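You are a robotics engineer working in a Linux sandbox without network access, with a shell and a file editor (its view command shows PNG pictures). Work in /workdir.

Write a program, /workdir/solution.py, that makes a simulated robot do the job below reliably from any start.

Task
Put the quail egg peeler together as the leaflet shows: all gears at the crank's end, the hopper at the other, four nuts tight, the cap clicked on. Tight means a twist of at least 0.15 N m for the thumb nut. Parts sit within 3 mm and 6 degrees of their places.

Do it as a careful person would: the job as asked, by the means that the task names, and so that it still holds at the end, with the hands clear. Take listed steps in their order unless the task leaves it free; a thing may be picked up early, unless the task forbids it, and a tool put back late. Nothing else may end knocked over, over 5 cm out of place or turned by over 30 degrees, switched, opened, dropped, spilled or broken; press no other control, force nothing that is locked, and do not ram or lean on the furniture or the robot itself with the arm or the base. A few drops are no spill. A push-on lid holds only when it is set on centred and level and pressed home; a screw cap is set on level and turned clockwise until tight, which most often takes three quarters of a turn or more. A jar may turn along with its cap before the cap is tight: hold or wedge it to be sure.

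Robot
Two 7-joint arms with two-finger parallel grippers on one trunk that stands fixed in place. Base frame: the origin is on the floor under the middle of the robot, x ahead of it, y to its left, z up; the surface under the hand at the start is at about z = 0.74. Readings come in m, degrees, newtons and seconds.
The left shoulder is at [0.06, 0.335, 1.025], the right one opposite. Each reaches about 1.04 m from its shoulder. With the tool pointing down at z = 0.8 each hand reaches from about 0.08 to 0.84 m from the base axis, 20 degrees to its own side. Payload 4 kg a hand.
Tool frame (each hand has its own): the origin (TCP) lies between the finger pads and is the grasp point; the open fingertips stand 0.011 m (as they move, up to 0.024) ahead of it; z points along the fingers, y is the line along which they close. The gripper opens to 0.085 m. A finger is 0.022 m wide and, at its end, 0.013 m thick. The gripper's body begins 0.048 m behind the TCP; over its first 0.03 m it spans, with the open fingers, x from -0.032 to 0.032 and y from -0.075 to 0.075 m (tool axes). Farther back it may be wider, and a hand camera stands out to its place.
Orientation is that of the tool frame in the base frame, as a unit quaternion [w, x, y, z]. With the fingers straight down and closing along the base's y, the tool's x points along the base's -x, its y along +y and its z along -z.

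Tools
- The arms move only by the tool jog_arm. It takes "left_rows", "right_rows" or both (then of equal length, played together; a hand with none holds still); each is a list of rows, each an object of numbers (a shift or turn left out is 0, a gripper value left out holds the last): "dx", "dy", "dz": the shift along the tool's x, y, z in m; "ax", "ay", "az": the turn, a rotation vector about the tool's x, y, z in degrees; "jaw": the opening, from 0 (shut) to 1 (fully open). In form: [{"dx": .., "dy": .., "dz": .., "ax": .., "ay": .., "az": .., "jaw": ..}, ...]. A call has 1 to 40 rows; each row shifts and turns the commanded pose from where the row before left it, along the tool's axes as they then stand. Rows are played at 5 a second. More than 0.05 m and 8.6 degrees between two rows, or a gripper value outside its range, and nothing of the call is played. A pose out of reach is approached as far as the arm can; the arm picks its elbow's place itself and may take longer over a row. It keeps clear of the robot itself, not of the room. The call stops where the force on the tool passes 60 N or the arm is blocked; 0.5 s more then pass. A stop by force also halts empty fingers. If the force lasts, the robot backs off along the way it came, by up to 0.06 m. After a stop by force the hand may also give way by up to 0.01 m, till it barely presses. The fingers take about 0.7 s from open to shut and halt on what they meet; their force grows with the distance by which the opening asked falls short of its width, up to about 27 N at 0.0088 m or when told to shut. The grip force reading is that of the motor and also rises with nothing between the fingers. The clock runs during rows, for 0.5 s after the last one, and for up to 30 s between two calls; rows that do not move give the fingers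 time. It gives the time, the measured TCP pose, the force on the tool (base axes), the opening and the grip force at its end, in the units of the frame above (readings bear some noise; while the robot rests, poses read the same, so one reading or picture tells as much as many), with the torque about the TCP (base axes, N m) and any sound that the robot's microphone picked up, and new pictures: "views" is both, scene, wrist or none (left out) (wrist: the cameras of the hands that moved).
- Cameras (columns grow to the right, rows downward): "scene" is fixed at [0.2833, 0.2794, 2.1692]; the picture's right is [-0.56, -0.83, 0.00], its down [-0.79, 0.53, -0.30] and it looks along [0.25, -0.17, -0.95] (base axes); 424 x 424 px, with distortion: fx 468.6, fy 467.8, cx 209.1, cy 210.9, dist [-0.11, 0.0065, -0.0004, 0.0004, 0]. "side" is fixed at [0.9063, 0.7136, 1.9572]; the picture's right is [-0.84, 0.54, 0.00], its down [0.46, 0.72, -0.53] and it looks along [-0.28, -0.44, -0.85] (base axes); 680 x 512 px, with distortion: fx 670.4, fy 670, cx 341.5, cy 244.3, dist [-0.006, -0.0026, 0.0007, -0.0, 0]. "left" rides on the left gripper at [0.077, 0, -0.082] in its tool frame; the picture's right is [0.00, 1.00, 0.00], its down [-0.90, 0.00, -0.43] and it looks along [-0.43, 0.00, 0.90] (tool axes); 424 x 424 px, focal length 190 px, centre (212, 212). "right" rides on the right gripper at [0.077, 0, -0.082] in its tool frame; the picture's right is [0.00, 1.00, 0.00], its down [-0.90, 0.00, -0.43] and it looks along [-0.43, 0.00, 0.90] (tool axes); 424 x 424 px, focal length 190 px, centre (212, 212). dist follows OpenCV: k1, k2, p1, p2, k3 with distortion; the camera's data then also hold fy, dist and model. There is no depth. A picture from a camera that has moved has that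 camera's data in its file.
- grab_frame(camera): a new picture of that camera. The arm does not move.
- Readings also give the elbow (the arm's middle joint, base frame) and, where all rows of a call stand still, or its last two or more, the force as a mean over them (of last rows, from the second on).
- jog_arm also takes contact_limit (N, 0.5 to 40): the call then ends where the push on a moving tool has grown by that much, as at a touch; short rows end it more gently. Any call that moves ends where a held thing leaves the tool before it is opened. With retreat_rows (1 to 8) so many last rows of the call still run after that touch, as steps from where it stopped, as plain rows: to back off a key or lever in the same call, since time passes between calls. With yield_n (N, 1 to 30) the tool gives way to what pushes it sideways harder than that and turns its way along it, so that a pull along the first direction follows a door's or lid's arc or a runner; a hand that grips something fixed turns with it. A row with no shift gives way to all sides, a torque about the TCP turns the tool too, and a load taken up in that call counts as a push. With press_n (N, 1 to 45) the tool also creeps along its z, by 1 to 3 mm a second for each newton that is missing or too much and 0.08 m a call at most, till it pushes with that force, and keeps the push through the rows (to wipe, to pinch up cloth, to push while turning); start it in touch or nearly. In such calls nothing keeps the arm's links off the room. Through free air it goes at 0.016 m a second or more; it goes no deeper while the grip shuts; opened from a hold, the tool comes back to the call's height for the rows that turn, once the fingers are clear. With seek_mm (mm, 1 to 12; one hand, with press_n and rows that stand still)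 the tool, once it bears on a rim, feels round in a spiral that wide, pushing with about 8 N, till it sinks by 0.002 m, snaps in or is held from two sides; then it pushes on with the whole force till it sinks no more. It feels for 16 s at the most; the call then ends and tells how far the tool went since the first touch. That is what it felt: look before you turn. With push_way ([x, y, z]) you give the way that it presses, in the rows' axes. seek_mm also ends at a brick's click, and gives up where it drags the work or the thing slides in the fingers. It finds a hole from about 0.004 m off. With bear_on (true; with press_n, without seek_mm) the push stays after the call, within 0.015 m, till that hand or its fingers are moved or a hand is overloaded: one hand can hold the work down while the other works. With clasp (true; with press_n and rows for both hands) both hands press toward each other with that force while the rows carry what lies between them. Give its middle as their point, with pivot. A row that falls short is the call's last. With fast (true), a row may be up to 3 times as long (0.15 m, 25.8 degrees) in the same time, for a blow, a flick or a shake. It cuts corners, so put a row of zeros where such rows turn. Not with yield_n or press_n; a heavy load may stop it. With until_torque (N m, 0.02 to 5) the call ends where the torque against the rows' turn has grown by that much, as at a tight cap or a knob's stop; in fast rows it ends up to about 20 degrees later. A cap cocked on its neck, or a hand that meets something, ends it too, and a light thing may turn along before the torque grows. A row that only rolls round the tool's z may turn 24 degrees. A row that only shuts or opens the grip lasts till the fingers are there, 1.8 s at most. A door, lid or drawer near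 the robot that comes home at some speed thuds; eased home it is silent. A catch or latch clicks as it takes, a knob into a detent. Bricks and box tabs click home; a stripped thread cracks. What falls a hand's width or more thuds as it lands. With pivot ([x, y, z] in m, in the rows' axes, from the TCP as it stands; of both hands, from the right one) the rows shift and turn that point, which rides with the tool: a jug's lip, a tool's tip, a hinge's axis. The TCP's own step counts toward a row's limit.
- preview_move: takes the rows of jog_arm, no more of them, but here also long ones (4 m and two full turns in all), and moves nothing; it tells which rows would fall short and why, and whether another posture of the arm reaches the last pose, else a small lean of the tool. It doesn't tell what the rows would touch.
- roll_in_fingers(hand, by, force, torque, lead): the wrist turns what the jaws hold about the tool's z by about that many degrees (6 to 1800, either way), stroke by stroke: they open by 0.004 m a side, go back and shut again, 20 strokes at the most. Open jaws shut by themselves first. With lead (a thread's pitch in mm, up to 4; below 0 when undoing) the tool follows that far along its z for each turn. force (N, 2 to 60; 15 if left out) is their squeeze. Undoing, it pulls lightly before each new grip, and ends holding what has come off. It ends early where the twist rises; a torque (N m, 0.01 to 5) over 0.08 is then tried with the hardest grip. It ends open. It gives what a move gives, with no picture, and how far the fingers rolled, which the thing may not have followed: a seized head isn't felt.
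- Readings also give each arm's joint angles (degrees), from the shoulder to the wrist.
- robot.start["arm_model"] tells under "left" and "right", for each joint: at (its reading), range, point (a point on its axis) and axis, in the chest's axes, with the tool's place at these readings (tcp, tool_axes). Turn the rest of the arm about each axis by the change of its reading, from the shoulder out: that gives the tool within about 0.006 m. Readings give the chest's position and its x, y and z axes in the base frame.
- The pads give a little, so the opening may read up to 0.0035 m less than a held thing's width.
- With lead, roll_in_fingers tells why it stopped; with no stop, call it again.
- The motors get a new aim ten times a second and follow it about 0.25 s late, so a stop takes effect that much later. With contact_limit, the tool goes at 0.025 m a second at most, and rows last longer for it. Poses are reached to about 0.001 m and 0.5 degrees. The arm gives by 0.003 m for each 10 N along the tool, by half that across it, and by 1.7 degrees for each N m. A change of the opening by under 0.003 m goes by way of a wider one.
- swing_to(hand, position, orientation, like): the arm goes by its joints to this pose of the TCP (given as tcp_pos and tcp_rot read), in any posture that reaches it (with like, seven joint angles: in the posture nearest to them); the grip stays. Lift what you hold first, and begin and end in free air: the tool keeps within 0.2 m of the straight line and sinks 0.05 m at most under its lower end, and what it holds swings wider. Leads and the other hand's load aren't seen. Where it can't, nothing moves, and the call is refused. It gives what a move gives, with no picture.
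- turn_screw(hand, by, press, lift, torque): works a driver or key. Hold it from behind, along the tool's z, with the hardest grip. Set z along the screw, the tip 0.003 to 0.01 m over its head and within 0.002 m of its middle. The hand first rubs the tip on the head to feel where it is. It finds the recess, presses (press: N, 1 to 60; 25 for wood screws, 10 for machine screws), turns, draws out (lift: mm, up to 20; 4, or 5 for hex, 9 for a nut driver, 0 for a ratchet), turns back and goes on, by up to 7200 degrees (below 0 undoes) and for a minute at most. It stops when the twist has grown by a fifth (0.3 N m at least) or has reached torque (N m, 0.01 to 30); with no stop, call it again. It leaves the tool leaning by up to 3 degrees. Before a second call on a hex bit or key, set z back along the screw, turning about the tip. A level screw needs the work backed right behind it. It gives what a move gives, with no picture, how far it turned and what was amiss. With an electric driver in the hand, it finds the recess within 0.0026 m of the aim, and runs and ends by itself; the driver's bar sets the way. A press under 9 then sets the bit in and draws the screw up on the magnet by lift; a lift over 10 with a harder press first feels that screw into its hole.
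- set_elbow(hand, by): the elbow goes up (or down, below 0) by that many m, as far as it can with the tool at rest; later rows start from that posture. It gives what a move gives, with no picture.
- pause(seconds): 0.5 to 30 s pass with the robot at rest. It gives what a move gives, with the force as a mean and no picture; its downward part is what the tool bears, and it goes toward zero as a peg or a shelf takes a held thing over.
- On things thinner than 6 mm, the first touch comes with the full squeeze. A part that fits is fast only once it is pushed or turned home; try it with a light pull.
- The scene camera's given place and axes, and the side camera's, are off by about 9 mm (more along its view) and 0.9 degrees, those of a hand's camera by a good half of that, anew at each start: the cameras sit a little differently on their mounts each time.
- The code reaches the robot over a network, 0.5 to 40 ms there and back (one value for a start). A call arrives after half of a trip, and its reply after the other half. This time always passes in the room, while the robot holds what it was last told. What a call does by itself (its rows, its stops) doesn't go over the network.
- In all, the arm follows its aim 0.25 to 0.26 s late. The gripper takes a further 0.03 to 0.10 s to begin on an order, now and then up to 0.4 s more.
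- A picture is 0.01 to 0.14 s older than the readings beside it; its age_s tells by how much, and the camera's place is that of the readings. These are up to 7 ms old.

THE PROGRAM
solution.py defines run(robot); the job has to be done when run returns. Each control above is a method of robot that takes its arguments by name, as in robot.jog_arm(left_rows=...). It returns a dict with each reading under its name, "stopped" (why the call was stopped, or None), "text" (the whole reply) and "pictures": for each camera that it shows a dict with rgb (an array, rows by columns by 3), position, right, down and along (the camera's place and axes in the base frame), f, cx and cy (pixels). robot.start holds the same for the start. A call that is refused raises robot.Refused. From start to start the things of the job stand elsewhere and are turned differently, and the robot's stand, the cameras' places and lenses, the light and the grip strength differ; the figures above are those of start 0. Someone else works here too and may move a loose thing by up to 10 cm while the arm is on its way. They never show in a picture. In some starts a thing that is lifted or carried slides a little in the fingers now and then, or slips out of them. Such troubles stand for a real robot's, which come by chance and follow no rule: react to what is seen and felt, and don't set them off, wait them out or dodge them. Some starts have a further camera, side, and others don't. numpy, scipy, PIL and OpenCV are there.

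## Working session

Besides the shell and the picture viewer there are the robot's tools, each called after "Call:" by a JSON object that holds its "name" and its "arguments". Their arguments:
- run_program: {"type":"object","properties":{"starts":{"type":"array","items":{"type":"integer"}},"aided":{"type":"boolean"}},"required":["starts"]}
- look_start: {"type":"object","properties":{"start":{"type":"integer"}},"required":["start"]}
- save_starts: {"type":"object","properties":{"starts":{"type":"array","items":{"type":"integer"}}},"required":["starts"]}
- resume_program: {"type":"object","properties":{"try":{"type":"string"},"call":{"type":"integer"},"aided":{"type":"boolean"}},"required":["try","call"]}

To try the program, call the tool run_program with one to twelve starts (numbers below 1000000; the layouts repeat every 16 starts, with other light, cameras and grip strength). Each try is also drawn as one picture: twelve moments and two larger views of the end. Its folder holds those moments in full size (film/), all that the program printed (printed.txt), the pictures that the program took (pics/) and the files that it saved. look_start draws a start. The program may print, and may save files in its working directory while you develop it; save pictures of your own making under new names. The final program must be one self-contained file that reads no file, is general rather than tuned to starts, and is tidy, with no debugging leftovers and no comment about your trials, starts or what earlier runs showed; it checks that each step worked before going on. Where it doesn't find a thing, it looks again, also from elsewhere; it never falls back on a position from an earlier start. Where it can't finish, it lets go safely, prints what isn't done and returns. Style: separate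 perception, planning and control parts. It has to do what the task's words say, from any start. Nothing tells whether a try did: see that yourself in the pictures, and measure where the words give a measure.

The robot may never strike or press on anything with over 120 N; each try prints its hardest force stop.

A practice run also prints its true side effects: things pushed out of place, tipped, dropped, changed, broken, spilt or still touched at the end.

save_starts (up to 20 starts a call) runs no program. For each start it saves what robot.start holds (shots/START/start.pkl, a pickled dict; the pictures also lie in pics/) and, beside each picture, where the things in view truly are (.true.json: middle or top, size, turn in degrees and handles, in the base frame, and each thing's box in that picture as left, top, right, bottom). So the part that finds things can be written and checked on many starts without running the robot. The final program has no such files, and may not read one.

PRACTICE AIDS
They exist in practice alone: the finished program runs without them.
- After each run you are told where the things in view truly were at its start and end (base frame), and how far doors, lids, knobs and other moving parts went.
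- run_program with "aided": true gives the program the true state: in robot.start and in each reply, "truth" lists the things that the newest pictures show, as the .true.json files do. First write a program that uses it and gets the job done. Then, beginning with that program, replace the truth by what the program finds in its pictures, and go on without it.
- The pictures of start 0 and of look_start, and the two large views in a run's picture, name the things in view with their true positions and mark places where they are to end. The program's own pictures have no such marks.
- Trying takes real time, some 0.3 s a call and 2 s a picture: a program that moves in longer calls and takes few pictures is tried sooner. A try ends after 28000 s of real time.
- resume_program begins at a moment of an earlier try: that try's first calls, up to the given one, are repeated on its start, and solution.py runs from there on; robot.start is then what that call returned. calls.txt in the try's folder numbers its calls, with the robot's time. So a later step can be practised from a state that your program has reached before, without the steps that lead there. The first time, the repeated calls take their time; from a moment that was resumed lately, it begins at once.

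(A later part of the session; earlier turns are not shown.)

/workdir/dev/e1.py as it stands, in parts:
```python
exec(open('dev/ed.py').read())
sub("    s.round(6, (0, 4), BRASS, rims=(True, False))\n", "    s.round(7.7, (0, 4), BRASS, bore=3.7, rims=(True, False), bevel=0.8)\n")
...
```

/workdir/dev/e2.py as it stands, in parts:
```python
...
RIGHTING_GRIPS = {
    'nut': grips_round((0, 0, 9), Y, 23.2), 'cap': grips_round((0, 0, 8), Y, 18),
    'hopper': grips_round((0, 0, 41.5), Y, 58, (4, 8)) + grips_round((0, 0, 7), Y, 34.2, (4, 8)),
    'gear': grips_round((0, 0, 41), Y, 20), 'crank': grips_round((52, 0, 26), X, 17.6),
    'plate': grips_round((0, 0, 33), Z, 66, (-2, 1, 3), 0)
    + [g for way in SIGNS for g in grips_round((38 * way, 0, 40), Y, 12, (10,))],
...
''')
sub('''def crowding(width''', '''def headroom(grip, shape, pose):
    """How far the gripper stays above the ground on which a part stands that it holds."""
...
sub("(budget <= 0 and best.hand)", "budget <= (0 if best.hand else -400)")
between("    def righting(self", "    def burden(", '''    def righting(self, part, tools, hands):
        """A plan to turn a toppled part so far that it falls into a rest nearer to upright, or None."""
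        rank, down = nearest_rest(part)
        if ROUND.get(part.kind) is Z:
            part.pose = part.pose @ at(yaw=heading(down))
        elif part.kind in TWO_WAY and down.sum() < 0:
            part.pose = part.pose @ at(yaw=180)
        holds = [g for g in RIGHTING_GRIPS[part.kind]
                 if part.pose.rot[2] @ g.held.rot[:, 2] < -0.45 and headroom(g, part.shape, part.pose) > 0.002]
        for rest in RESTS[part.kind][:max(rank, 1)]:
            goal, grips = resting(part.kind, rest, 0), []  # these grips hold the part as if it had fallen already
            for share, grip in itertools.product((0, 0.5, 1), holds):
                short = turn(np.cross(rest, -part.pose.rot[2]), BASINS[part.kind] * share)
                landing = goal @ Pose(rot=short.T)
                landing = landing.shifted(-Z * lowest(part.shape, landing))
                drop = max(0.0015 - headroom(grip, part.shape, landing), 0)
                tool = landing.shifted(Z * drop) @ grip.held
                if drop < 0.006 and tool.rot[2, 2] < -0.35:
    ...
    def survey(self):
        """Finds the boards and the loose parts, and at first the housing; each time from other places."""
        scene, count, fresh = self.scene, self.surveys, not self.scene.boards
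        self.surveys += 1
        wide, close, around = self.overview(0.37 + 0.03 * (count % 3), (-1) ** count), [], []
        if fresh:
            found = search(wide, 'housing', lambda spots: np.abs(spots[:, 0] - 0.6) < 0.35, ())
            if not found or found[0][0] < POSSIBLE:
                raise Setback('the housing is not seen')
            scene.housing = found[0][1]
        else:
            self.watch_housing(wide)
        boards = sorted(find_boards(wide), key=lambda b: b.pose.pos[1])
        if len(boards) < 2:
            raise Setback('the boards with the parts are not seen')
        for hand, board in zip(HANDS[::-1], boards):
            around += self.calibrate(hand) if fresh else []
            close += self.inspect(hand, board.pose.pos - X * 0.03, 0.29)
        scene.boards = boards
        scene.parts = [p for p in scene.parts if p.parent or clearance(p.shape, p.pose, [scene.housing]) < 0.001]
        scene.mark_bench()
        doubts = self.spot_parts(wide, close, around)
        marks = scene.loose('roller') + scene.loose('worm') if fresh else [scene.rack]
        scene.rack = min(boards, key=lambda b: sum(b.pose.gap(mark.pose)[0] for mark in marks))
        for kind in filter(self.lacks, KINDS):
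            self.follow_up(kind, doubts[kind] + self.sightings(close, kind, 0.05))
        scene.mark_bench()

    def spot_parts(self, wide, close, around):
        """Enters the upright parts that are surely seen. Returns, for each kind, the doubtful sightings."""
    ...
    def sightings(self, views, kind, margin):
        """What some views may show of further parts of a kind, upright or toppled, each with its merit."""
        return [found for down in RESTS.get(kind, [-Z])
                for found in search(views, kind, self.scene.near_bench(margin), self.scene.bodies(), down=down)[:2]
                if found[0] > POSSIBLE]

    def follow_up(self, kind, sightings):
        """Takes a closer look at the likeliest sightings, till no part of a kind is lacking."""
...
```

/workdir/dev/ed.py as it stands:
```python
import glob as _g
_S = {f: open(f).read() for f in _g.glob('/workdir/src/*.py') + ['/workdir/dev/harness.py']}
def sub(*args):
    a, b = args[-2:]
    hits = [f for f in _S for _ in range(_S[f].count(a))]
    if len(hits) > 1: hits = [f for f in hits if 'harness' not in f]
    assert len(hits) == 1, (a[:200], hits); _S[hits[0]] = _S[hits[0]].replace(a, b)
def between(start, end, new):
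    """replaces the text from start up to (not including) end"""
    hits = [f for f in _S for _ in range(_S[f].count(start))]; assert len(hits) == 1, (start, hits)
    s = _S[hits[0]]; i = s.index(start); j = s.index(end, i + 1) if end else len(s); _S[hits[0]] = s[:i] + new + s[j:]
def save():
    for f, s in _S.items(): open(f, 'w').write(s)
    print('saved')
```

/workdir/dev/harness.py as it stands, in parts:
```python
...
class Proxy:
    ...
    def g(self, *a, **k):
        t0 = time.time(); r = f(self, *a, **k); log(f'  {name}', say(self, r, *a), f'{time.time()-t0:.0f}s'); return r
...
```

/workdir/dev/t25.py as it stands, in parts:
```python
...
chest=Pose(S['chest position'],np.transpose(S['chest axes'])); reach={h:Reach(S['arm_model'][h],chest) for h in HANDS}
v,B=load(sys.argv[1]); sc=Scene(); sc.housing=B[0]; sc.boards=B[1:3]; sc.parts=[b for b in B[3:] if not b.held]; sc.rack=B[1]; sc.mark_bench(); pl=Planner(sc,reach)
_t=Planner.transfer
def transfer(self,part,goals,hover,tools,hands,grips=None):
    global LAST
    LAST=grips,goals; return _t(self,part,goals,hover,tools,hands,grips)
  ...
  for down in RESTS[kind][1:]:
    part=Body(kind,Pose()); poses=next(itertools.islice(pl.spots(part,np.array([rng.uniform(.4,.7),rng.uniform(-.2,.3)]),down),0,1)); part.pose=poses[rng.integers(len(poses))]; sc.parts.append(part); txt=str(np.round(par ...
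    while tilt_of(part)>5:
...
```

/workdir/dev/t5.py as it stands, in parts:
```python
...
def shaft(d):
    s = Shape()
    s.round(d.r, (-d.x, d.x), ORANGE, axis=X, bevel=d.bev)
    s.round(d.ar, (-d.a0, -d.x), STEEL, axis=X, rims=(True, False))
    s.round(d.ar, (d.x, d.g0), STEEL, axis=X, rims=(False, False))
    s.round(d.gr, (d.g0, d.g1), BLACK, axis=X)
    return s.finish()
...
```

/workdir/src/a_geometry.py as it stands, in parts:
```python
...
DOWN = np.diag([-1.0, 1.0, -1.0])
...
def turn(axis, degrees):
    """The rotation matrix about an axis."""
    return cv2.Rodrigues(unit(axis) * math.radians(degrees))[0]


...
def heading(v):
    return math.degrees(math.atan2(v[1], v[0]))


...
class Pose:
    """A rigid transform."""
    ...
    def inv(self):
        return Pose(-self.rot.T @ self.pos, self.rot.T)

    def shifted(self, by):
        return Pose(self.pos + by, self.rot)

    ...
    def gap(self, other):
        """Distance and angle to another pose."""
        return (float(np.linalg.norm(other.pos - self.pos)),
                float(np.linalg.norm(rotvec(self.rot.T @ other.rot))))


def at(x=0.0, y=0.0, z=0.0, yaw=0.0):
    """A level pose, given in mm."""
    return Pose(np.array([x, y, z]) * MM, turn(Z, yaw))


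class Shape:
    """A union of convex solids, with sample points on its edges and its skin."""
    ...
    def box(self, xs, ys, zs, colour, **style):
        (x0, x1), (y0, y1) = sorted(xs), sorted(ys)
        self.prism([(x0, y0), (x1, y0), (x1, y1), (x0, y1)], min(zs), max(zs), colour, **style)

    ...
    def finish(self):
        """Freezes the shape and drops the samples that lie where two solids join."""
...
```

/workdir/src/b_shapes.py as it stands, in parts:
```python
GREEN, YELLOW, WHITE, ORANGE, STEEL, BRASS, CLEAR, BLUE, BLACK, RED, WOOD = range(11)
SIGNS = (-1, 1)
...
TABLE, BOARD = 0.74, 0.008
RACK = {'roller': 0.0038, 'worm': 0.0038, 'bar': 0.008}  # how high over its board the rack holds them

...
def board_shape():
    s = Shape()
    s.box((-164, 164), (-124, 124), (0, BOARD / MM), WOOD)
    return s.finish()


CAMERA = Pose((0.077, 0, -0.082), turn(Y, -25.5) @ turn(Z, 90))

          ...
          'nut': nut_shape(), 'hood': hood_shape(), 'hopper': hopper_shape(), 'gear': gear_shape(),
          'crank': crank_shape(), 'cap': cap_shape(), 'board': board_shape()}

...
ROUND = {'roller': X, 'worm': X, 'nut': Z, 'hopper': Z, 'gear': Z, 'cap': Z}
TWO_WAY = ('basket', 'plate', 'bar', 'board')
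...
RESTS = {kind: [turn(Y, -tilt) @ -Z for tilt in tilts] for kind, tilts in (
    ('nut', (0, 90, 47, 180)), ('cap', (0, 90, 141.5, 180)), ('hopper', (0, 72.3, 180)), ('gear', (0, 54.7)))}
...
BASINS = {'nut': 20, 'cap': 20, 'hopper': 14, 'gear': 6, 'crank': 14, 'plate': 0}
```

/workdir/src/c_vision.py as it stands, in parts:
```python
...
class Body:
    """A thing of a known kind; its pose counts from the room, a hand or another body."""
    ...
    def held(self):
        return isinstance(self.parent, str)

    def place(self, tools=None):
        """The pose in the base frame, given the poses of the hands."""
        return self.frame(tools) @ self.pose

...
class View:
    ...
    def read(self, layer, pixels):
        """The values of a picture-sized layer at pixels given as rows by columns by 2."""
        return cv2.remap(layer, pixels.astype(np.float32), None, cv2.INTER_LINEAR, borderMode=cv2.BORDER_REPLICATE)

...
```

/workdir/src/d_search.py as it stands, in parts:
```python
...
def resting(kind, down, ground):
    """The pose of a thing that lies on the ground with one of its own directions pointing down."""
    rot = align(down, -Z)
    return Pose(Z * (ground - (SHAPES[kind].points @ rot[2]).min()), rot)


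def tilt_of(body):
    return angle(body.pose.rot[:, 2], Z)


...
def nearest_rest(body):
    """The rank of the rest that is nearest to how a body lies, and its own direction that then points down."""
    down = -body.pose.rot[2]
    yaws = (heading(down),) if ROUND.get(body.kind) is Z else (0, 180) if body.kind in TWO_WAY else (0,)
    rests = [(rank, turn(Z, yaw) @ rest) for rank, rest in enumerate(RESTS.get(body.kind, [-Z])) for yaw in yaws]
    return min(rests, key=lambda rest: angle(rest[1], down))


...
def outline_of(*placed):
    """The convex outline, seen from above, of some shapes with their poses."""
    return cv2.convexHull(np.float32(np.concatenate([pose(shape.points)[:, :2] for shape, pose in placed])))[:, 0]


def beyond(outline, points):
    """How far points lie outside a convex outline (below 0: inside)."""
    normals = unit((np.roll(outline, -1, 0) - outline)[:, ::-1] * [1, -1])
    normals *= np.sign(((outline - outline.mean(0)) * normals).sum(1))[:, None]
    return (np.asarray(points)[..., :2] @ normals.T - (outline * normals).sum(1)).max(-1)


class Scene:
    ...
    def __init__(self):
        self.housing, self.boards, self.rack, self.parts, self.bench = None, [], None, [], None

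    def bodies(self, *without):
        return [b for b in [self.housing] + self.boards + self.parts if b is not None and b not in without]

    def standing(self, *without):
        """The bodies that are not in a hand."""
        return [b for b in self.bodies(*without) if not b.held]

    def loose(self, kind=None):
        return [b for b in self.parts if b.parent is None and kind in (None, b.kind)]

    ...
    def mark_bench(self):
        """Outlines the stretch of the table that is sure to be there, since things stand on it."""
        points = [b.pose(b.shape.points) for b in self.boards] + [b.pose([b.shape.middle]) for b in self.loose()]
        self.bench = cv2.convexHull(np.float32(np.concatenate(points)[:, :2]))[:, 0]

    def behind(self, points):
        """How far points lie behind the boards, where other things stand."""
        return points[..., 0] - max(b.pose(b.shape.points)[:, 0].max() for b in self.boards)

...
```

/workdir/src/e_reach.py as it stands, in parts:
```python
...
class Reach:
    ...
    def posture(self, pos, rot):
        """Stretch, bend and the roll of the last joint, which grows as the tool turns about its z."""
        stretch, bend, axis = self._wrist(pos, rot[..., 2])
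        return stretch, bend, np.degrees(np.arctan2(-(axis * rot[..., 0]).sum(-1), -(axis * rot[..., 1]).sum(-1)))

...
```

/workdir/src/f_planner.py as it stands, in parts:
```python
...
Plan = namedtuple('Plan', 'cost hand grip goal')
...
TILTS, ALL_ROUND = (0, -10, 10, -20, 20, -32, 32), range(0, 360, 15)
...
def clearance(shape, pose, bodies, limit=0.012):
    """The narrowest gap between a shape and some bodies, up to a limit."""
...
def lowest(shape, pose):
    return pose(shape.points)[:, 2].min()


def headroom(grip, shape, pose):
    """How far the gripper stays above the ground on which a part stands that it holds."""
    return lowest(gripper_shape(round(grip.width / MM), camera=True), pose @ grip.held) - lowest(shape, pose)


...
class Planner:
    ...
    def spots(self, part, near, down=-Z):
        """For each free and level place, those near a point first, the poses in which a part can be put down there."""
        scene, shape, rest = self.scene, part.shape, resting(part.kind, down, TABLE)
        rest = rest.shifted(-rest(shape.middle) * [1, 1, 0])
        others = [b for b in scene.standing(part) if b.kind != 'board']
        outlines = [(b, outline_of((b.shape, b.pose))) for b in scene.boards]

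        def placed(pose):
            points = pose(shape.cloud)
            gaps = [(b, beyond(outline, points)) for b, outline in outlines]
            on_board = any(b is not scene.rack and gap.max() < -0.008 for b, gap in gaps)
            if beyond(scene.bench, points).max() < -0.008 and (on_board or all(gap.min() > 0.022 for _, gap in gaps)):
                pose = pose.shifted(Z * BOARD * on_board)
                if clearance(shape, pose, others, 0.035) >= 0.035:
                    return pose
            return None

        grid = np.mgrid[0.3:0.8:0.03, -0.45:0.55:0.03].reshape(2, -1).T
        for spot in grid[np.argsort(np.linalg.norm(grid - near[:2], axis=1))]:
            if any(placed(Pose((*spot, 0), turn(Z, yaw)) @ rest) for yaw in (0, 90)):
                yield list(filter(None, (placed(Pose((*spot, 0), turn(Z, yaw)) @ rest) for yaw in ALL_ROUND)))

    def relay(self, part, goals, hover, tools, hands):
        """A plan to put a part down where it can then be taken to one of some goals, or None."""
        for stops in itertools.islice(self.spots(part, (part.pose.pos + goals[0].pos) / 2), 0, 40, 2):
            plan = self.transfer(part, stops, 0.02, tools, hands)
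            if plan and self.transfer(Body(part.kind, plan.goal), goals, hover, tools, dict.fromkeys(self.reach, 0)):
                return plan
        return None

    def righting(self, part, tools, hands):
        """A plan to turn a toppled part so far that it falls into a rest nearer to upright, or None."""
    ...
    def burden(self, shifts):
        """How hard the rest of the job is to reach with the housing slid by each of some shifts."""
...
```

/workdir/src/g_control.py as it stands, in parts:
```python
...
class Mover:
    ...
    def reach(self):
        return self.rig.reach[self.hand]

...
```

View /workdir/v/a.png

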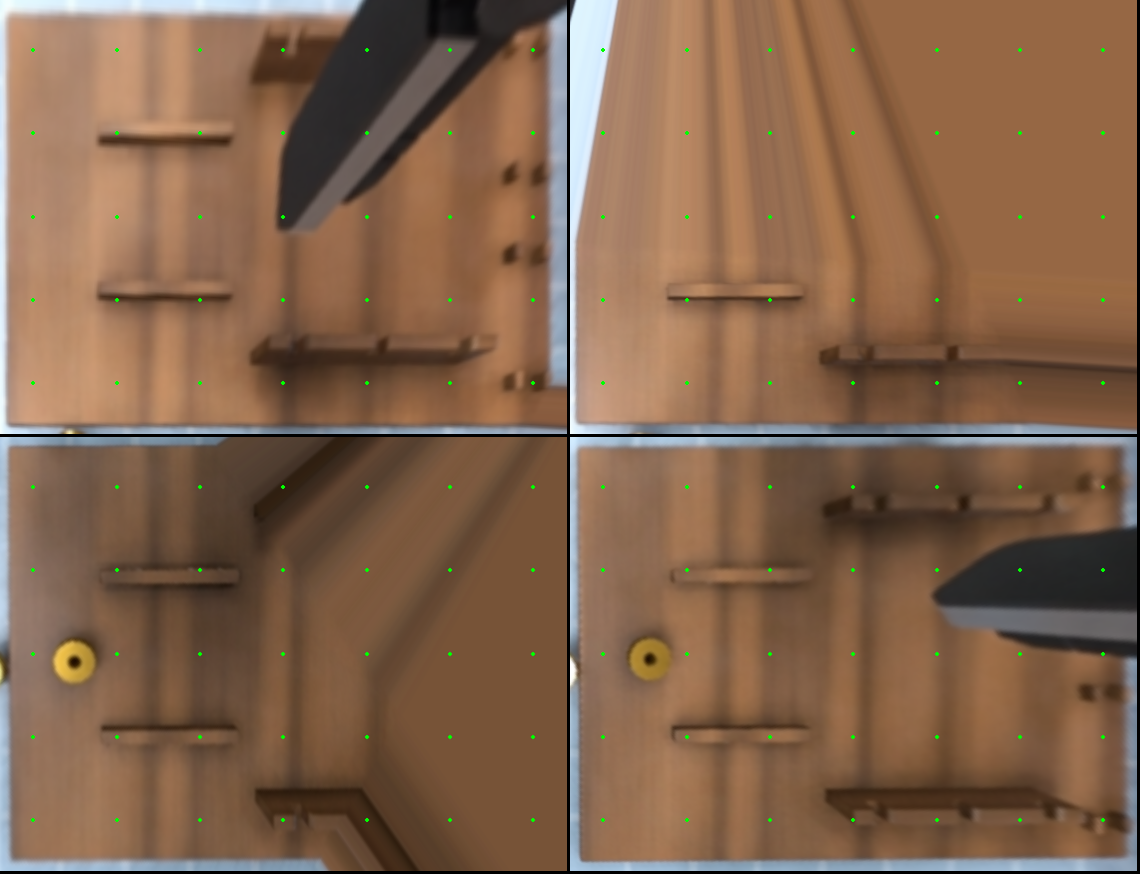

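```bash
cd /workdir; cat > dev/e3.py <<'E'
exec(open('dev/ed.py').read())
sub("CAMERA = Pose(", '''def rails_shape():
    """What holds the bars, the shafts and the plates on their board."""
    s = Shape()
    for way in SIGNS:
        s.box((-110, -30), (44.5 * way, 51.5 * way), (8, 15.5), WOOD)
        s.box((-18, 110), (81 * way, 89 * way), (8, 29), WOOD)
        s.box((132, 154), (20 * way, 104 * way), (8, 17), WOOD)
    return s.finish()


CAMERA = Pose(''')
sub("'board': board_shape()}", "'board': board_shape(), 'rails': rails_shape()}")
sub("RACK = {", "RACK_MIDDLE = (0.046, 0, 0.026)  # of the shafts, on their board\nRACK = {")
sub("self.housing, self.boards, self.rack, self.parts, self.bench", "self.housing, self.boards, self.rails, self.parts, self.bench")
sub('''        """The bodies that are not in a hand."""
        return [b for b in self.bodies(*without) if not b.held]''', '''        """All that may be in the way of a hand."""
        return [b for b in self.bodies(*without) + [self.rails] if b is not None and not b.held]''')
sub('''        marks = scene.loose('roller') + scene.loose('worm') if fresh else [scene.rack]
        scene.rack = min(boards, key=lambda b: sum(b.pose.gap(mark.pose)[0] for mark in marks))
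''', '')
sub('''            self.follow_up(kind, doubts[kind] + self.sightings(close, kind, 0.05))
        scene.mark_bench()
''', '''            self.follow_up(kind, doubts[kind] + self.sightings(close, kind, 0.05))
        scene.mark_bench()
        scene.mark_rails()
''')
sub('''    def behind(self, points):''', '''    def mark_rails(self):
        """Puts the rails on the board, and the way round, that suits the shafts or the rails' last place."""
        shafts = self.loose('roller') + self.loose('worm')
        marks = [self.rails.pose(RACK_MIDDLE)] if self.rails else [shaft.pose.pos for shaft in shafts]
        self.rails = Body('rails', min((board.pose @ at(yaw=yaw) for board in self.boards for yaw in (0, 180)),
                                       key=lambda pose: sum(np.linalg.norm(pose(RACK_MIDDLE) - mark) for mark in marks)))

    def behind(self, points):''')
between("        outlines = [(b, outline_of", "    def relay(", '''        outlines = [outline_of((b.shape, b.pose)) for b in scene.boards]

        def placed(pose):
            points = pose(shape.cloud)
            gaps = [beyond(outline, points) for outline in outlines]
            on_board = any(gap.max() < -0.008 for gap in gaps)
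            if beyond(scene.bench, points).max() < -0.008 and (on_board or all(gap.min() > 0.022 for gap in gaps)):
                pose = pose.shifted(Z * BOARD * on_board)
                if clearance(shape, pose, others, 0.035) >= 0.035:
                    return pose
            return None

        grid = np.mgrid[0.3:0.8:0.03, -0.45:0.55:0.03, :1].reshape(3, -1).T
        grid = grid[np.min([r.posture(grid + Z * (TABLE + 0.06), DOWN)[0] for r in self.reach.values()], axis=0) < 0.69]
        for spot in grid[np.argsort(np.linalg.norm((grid - near)[:, :2], axis=1))]:
            if any(placed(Pose(spot, turn(Z, yaw)) @ rest) for yaw in (0, 90)):
                yield list(filter(None, (placed(Pose(spot, turn(Z, yaw)) @ rest) for yaw in ALL_ROUND)))

''')
between("    def righting(self", "    def burden(", '''    def righting(self, part, tools, hands):
        """A plan to turn a toppled part so far that it falls into a rest nearer to upright, or None."""
        rank, down = nearest_rest(part)
        start, yaws = part.pose, [180 * (part.kind in TWO_WAY and down.sum() < 0)]
        if ROUND.get(part.kind) is Z:
            yaws = range(0, 180, 30) if tilt_of(part) > 170 else [heading(down)]
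        for yaw, rest in itertools.product(yaws, RESTS[part.kind][:max(rank, 1)]):
            part.pose = start @ at(yaw=yaw)
            grips = turning_grips(part, rest)
            spots = itertools.islice(self.spots(part, part.pose.pos, rest), 0, 60 * bool(grips), 4)
            plans = list(filter(None, (self.transfer(part, stops, 0.02, tools, hands, grips) for stops in spots)))
            if plans:
                cost, hand, grip, goal = min(plans, key=by_score)
                return Plan(cost, hand, grip._replace(held=grip.approach), goal @ grip.held @ grip.approach.inv())
        return None

''')
sub('''def crowding(width''', '''def turning_grips(part, rest):
    """The grips by which a toppled part can be taken up and let go near a rest. Each is given as
    holding the part after it has fallen into that rest."""
    goal, grips = resting(part.kind, rest, 0), []
    holds = [g for g in RIGHTING_GRIPS[part.kind]
             if part.pose.rot[2] @ g.held.rot[:, 2] < -0.45 and headroom(g, part.shape, part.pose) > 0.002]
    for share in (0, 0.5, 1):
        landing = goal @ Pose(rot=turn(np.cross(-part.pose.rot[2], rest), BASINS[part.kind] * share))
        landing = landing.shifted(-Z * lowest(part.shape, landing))
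        for grip in holds:
            drop = max(0.0015 - headroom(grip, part.shape, landing), 0)
            tool = landing.shifted(Z * drop) @ grip.held
            if drop < 0.006 and tool.rot[2, 2] < -0.35:
                grips.append(grip._replace(held=goal.inv() @ tool, cost=grip.cost + 2 * share ** 2 + (drop / 0.002) ** 2))
    return grips


def crowding(width''')
save()
E
python dev/e3.py; sed -i 's/sc.rack=B\[1\]; sc.mark_bench()/sc.mark_bench(); sc.rails=Body("rails",B[1].pose if B[1].pose.rot[0,0]>0 else B[1].pose@at(yaw=180))/; s/rng.uniform(-.2,.3)\]/rng.uniform(-.2,.3),0]/' dev/t25.py; (OMP_NUM_THREADS=1 timeout 400 python dev/t25.py 023_start76/v070 2 nut nut nut cap > /tmp/a.txt 2>&1 &); OMP_NUM_THREADS=1 timeout 400 python dev/t25.py 023_start64/v085 3 cap hopper gear crank plate; sleep 20; cat /tmp/a.txt
```

```text
saved
cap 90 [478.0, 142.0] [l cost 13 gc 5.8 w 18 tilts 39 31 -> [690.0, -240.0] 20 z 8.5] 4s
cap 142 [659.0, -235.0] [r cost 5 gc 3.1 w 18 tilts 12 19 -> [653.0, -236.0] 110 z 8.0] [r cost 15 gc 5.6 w 18 tilts 9 61 -> [570.0, 390.0] 20 z 8.0] 12s
cap 180 [480.0, 150.0] [l cost 12 gc 4.2 w 18 tilts 15 55 -> [570.0, -351.0] 110 z 8.0] [r cost 14 gc 5.8 w 18 tilts 39 31 -> [660.0, -240.0] 20 z 8.5] 8s
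hopper 72 [668.0, -240.0] [r cost 8 gc 0.5 w 58 tilts 3 62 -> [540.0, 330.0] 7 z 8.0] 2s
hopper 180 [510.0, 270.0] [l cost 14 gc 2.6 w 34 tilts 33 61 -> [690.0, -218.0] 86 z 8.0] [r cost 5 gc 0.5 w 58 tilts 33 32 -> [690.0, -240.0] 7 z 8.0] 4s
gear 55 [557.0, 260.0] [l cost 4 gc 0.0 w 20 tilts 40 15 -> [570.0, 420.0] 0 z 8.0] 2s
crank 90 [665.0, -259.0] [r cost 10 gc 1.1 w 18 tilts 27 56 -> [545.0, 360.0] 7 z 8.0] 3s
crank 90 [715.0, -259.0] [r cost 9 gc 1.1 w 18 tilts 27 56 -> [595.0, 360.0] 7 z 8.0] 3s
plate 90 [480.0, 303.0] [r cost 9 gc 0.0 w 12 tilts 45 45 -> [600.0, 390.0] 0 z 8.0] 2s
plate 90 [543.0, 270.0] [r cost 22 gc 14.2 w 66 tilts 39 51 -> [658.0, -81.0] 90 z 0.0] FAIL grips 240 reachable 0 free 0 tilts [21, 27, 33, 39, 45, 51, 57, 63] down [ 0.97 -0.26  0.  ] 5s
nut 90 [485.0, -35.0] [r cost 12 gc 3.9 w 23 tilts 27 43 -> [720.0, 210.0] 20 z 0.8] 11s
nut 47 [449.0, -25.0] [r cost 2 gc 0.9 w 23 tilts 26 11 -> [630.0, -210.0] 10 z 8.0] 5s
nut 180 [630.0, -180.0] [r cost 14 gc 6.1 w 23 tilts 9 61 -> [510.0, 443.0] 110 z 8.0] [l cost 11 gc 3.4 w 23 tilts 33 37 -> [660.0, -30.0] 20 z 0.2] 14s
nut 90 [473.0, -0.0] FAIL grips 336 reachable 218 free 0 tilts [3, 9, 15, 21, 27, 33, 39, 45, 51, 57, 63] down [1. 0. 0.] 24s
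nut 47 [600.0, -175.0] [r cost 2 gc 0.9 w 23 tilts 26 11 -> [510.0, -30.0] 10 z 0.0] 8s
```

```bash
cd /workdir && ls && wc -l src/*.py && cat dev/mk.sh && cat dev/harness.py && ls runs | tail -15
```

```text
dev
pics
runs
shots
solution.py
src
start0
v
   263 src/a_geometry.py
   183 src/b_shapes.py
   226 src/c_vision.py
   354 src/d_search.py
    66 src/e_reach.py
   336 src/f_planner.py
   215 src/g_control.py
   542 src/h_job.py
  2185 total
#!/bin/bash
# usage: mk.sh [final | python lines appended to the harness]
cd /workdir
if [ "$1" = final ]; then cat src/[a-z]_*.py > solution.py; else (cat src/[a-z]_*.py dev/harness.py; echo "$1") > solution.py; fi
cd /tmp && python -c "exec(open('/workdir/solution.py').read())" && echo ok


# ---- development harness (not part of the final program) ----
import pickle, time, os, io, traceback
RESUME = None
_log = open('log.txt', 'w', buffering=1); _n = dict(calls=0, pics=0, t=0., task='')
def log(*a): print(*a, file=_log)
def show(p): return f"{np.round(p.pos*1000,1).tolist()} yaw {heading(p.rot[:,0]):.1f} tilt {np.round(rotvec(align(Z,p.rot[:,2]))[:2],1).tolist()}"
class Proxy:
    def __init__(s, r): s.r = r; s.start = r.start; s.Refused = r.Refused; s.truth = r.start.get('truth')
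    def __getattr__(s, name):
        def f(**kw):
            try: r = getattr(s.r, name)(**kw)
            except s.r.Refused as e: log('REFUSED', name, e); raise
            _n['calls'] += 1; s.truth = r.get('truth', s.truth)
            if name != 'grab_frame':
                _n['t'] = r['time_s']; h = kw.get('hand') or ('left' if 'left_rows' in kw else 'right'); rows = kw.get(h + '_rows', [])
                extra = [l for l in r['text'].split('\n') if l and not l.startswith(('left', 'right', 'chest', 'time_s', 'truth'))]
                log(f"   [{_n['calls']}] t={r['time_s']:.1f} {name if name != 'jog_arm' else len(rows)} {h[0]} {np.round(np.array(r[h+'_tcp_pos'])*1000,1).tolist()} w={r[h+'_width']*1000:.1f} F={r[h+'_ft_force']} Tz={r[h+'_wrist_torque'][2]} j={np.round(r[h+'_joint angles']).astype(int).tolist()}", ' | '.join(extra)[:300])
            return r
        return f
_look = Rig.look
def look(self, hand):
    pic = dict(self.robot.grab_frame(camera=hand)['pictures'][hand]); _n['pics'] += 1; name = f"v{_n['pics']:03d}"
    w = {k: self.width(k) for k in HANDS}
    v = View(pic, hand, self.tools(), w, self.mounts); v.name = name
    sc = JOB.scene
    pickle.dump(dict(pic, hand=hand, tools={k: (t.pos, t.rot) for k, t in self.tools().items()}, widths=w, mounts={h: (m.pos, m.rot) for h, m in self.mounts.items()}, truth=self.robot.truth, task=_n['task'],
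                     bodies=[(b.kind, b.pose.pos, b.pose.rot, b.parent if not isinstance(b.parent, Body) else 'housing') for b in sc.bodies()]), open(name + '.pkl', 'wb'))
    log(f"   [{_n['calls']}] picture {name} lag {(v.given @ CAMERA.inv()).gap(self.tool(hand))[0]*1000:.1f}")
    return v
Rig.look = look
def true_of(body, tools=None):
    T = JOB.rig.robot.truth or []
    c = body.place(tools or JOB.rig.tools())(body.shape.middle); T = [t for t in T if body.kind in t['name'].split()[-1]]
    if not T: return ''
    t = min(T, key=lambda t: np.linalg.norm(t['centre'] - c)); return f"true-fit {np.round((t['centre'] - c) * 1000, 1).tolist()} yaw {t['yaw']} tilt {t['tilt']}"
_refit = refit
def refit(views, body, others, *a, **k):
    was = body.pose; t0 = time.time(); r = _refit(views, body, others, *a, **k)
    d = Pose(body.pose(body.shape.middle) - was(body.shape.middle), body.pose.rot @ was.rot.T)
    log(f"  refit {body.kind} {r:.2f} n={support(views, body, others)[1]:.0f} {'in hand' if isinstance(body.parent, str) else show(body.pose)} moved {np.round(d.pos*1000,1).tolist()} {np.round(rotvec(d.rot),1).tolist()} {true_of(body, views[-1].tools)} {time.time()-t0:.1f}s"); return r
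_search = search
def search(views, kind, *a, **k):
    t0 = time.time(); r = _search(views, kind, *a, **k); log(f'  search {kind} {time.time()-t0:.0f}s')
    for q, b in r[:(a[2] if len(a) > 2 else 1) + 1]: log(f'     {q:.2f} {show(b.pose)} {true_of(b)}')
    return r
def traced(cls, name, say):
    f = getattr(cls, name)
    def g(self, *a, **k):
        t0 = time.time(); r = f(self, *a, **k); log(f'  {name}', say(self, r, *a), f'{time.time()-t0:.0f}s'); return r
    setattr(cls, name, g)
def plan_text(p): return p and f"{p.hand} cost {p.cost:.1f} grip {np.round(p.grip.held.pos*1000).tolist()} tilt {angle(p.grip.held.rot[:,2], -Z):.0f} skew {p.grip.held.gap(p.grip.approach)[1]:.0f}"
traced(Planner, 'assignment', lambda s, r, *a: f'{show(r[0].pose)} {plan_text(r[1])}')
traced(Planner, 'righting', lambda s, r, p, *a: f'{show(p.pose)} {plan_text(r)} -> ' + (f'{show(r.goal)} world tilts {angle((p.pose @ r.grip.held).rot[:,2], -Z):.0f} {angle((r.goal @ r.grip.held).rot[:,2], -Z):.0f}' if r else ''))
traced(Planner, 'relay', lambda s, r, p, *a: f'{plan_text(r)} -> {r and show(r.goal)}')
traced(Observer, 'make_out', lambda s, r, k, p: f'{k} near {np.round(p[:2]*1000).tolist()} ' + (f'{show(s.scene.parts[-1].pose)} {true_of(s.scene.parts[-1])}' if r else 'NONE'))
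_boss = boss_shows
def boss_shows(*a):
    r = _boss(*a); log(f'  boss {r:.2f}'); return r
traced(Planner, 'pull', lambda s, r, g, *a: f'{show(g)} {plan_text(r)}')
traced(Observer, 'calibrate', lambda s, r, h: f'{h} {show(s.scene.housing.pose)} {[round(float(support([v], s.scene.housing)[0]), 2) for v in r]} mount {np.round(r[0].mounts[h].pos*1000,1)} {np.round(rotvec(r[0].mounts[h].rot),2)}')
traced(Observer, 'survey', lambda s, r, *a: ''.join(f'\n      {b.kind} {show(b.pose)}' for b in s.scene.bodies()))
traced(Observer, 'watch_housing', lambda s, r, v: f'{r} {np.round(support(v, s.scene.housing, s.scene.bodies()), 2)} {show(s.scene.housing.pose)} {true_of(s.scene.housing)}')
traced(Observer, 'refine', lambda s, r, v, b: f'{b.kind} {r:.2f} {show(b.pose)} {true_of(b)}')
_feel = Mover.feel
def feel(self, goal, *a, **k):
    r = _feel(self, goal, *a, **k); log('  feel:', r, 'off', np.round((self.tool.pos - goal.pos) * 1000, 1).tolist(), show(JOB.scene.housing.pose.inv() @ self.load.place(self.rig.tools())) if self.load else ''); return r
Mover.feel = feel
class Saver(pickle.Pickler):
    def persistent_id(s, o):
        if isinstance(o, Proxy): return ('robot',)
        if isinstance(o, type) and globals().get(o.__name__) is o and o.__name__ != 'Rotation': return ('class', o.__name__)
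        if isinstance(o, Shape):
            for k, v in SHAPES.items():
                if v is o: return ('shape', k)
class Loader(pickle.Unpickler):
    def persistent_load(s, i): return s.robot if i[0] == 'robot' else globals()[i[1]] if i[0] == 'class' else SHAPES[i[1]]
_persist = Job.persist; _index = [0]
def persist(self, name, method, arguments):
    i = _index[0]; _index[0] += 1
    if RESUME and i < RESUME[1]: return True
    if STOP is not None and i > STOP: return True
    if name in SKIP: return True
    _n['task'] = f'{i} {name}'; log(f"TASK {i} {name} {arguments} after call {_n['calls']} t={_n['t']:.0f} wall {time.strftime('%H:%M:%S')}")
    Saver(open(f'state_{i:02d}.pkl', 'wb')).dump(self)
    return i == STOP or _persist(self, name, method, arguments)
Job.persist = persist
_print = print
def print(*a, **k):
    _print(*a, **k)
    if 'file' not in k: _print('PRINT', *a, file=_log)
STOP = None
SKIP = ()
def run(robot):
    global JOB
    robot = Proxy(robot)
    if RESUME:
        L = Loader(open(f'/workdir/runs/{RESUME[0]}/state_{RESUME[1]:02d}.pkl', 'rb')); L.robot = robot; JOB = L.load()
        if 'left_tcp_pos' in robot.start: JOB.rig.state = robot.start
        _n['calls'] = RESUME[2]
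    else: JOB = Job(robot)
    try: JOB.run()
    except Exception: log(traceback.format_exc()); raise
    log(f"END t={_n['t']:.0f} wall {time.strftime('%H:%M:%S')}")
020_start52
020_start55
020_start58
021_start49
022_start49
023_start64
023_start69
023_start70
023_start72
023_start73
023_start75
023_start76
023_start77
023_start78
023_start79
```

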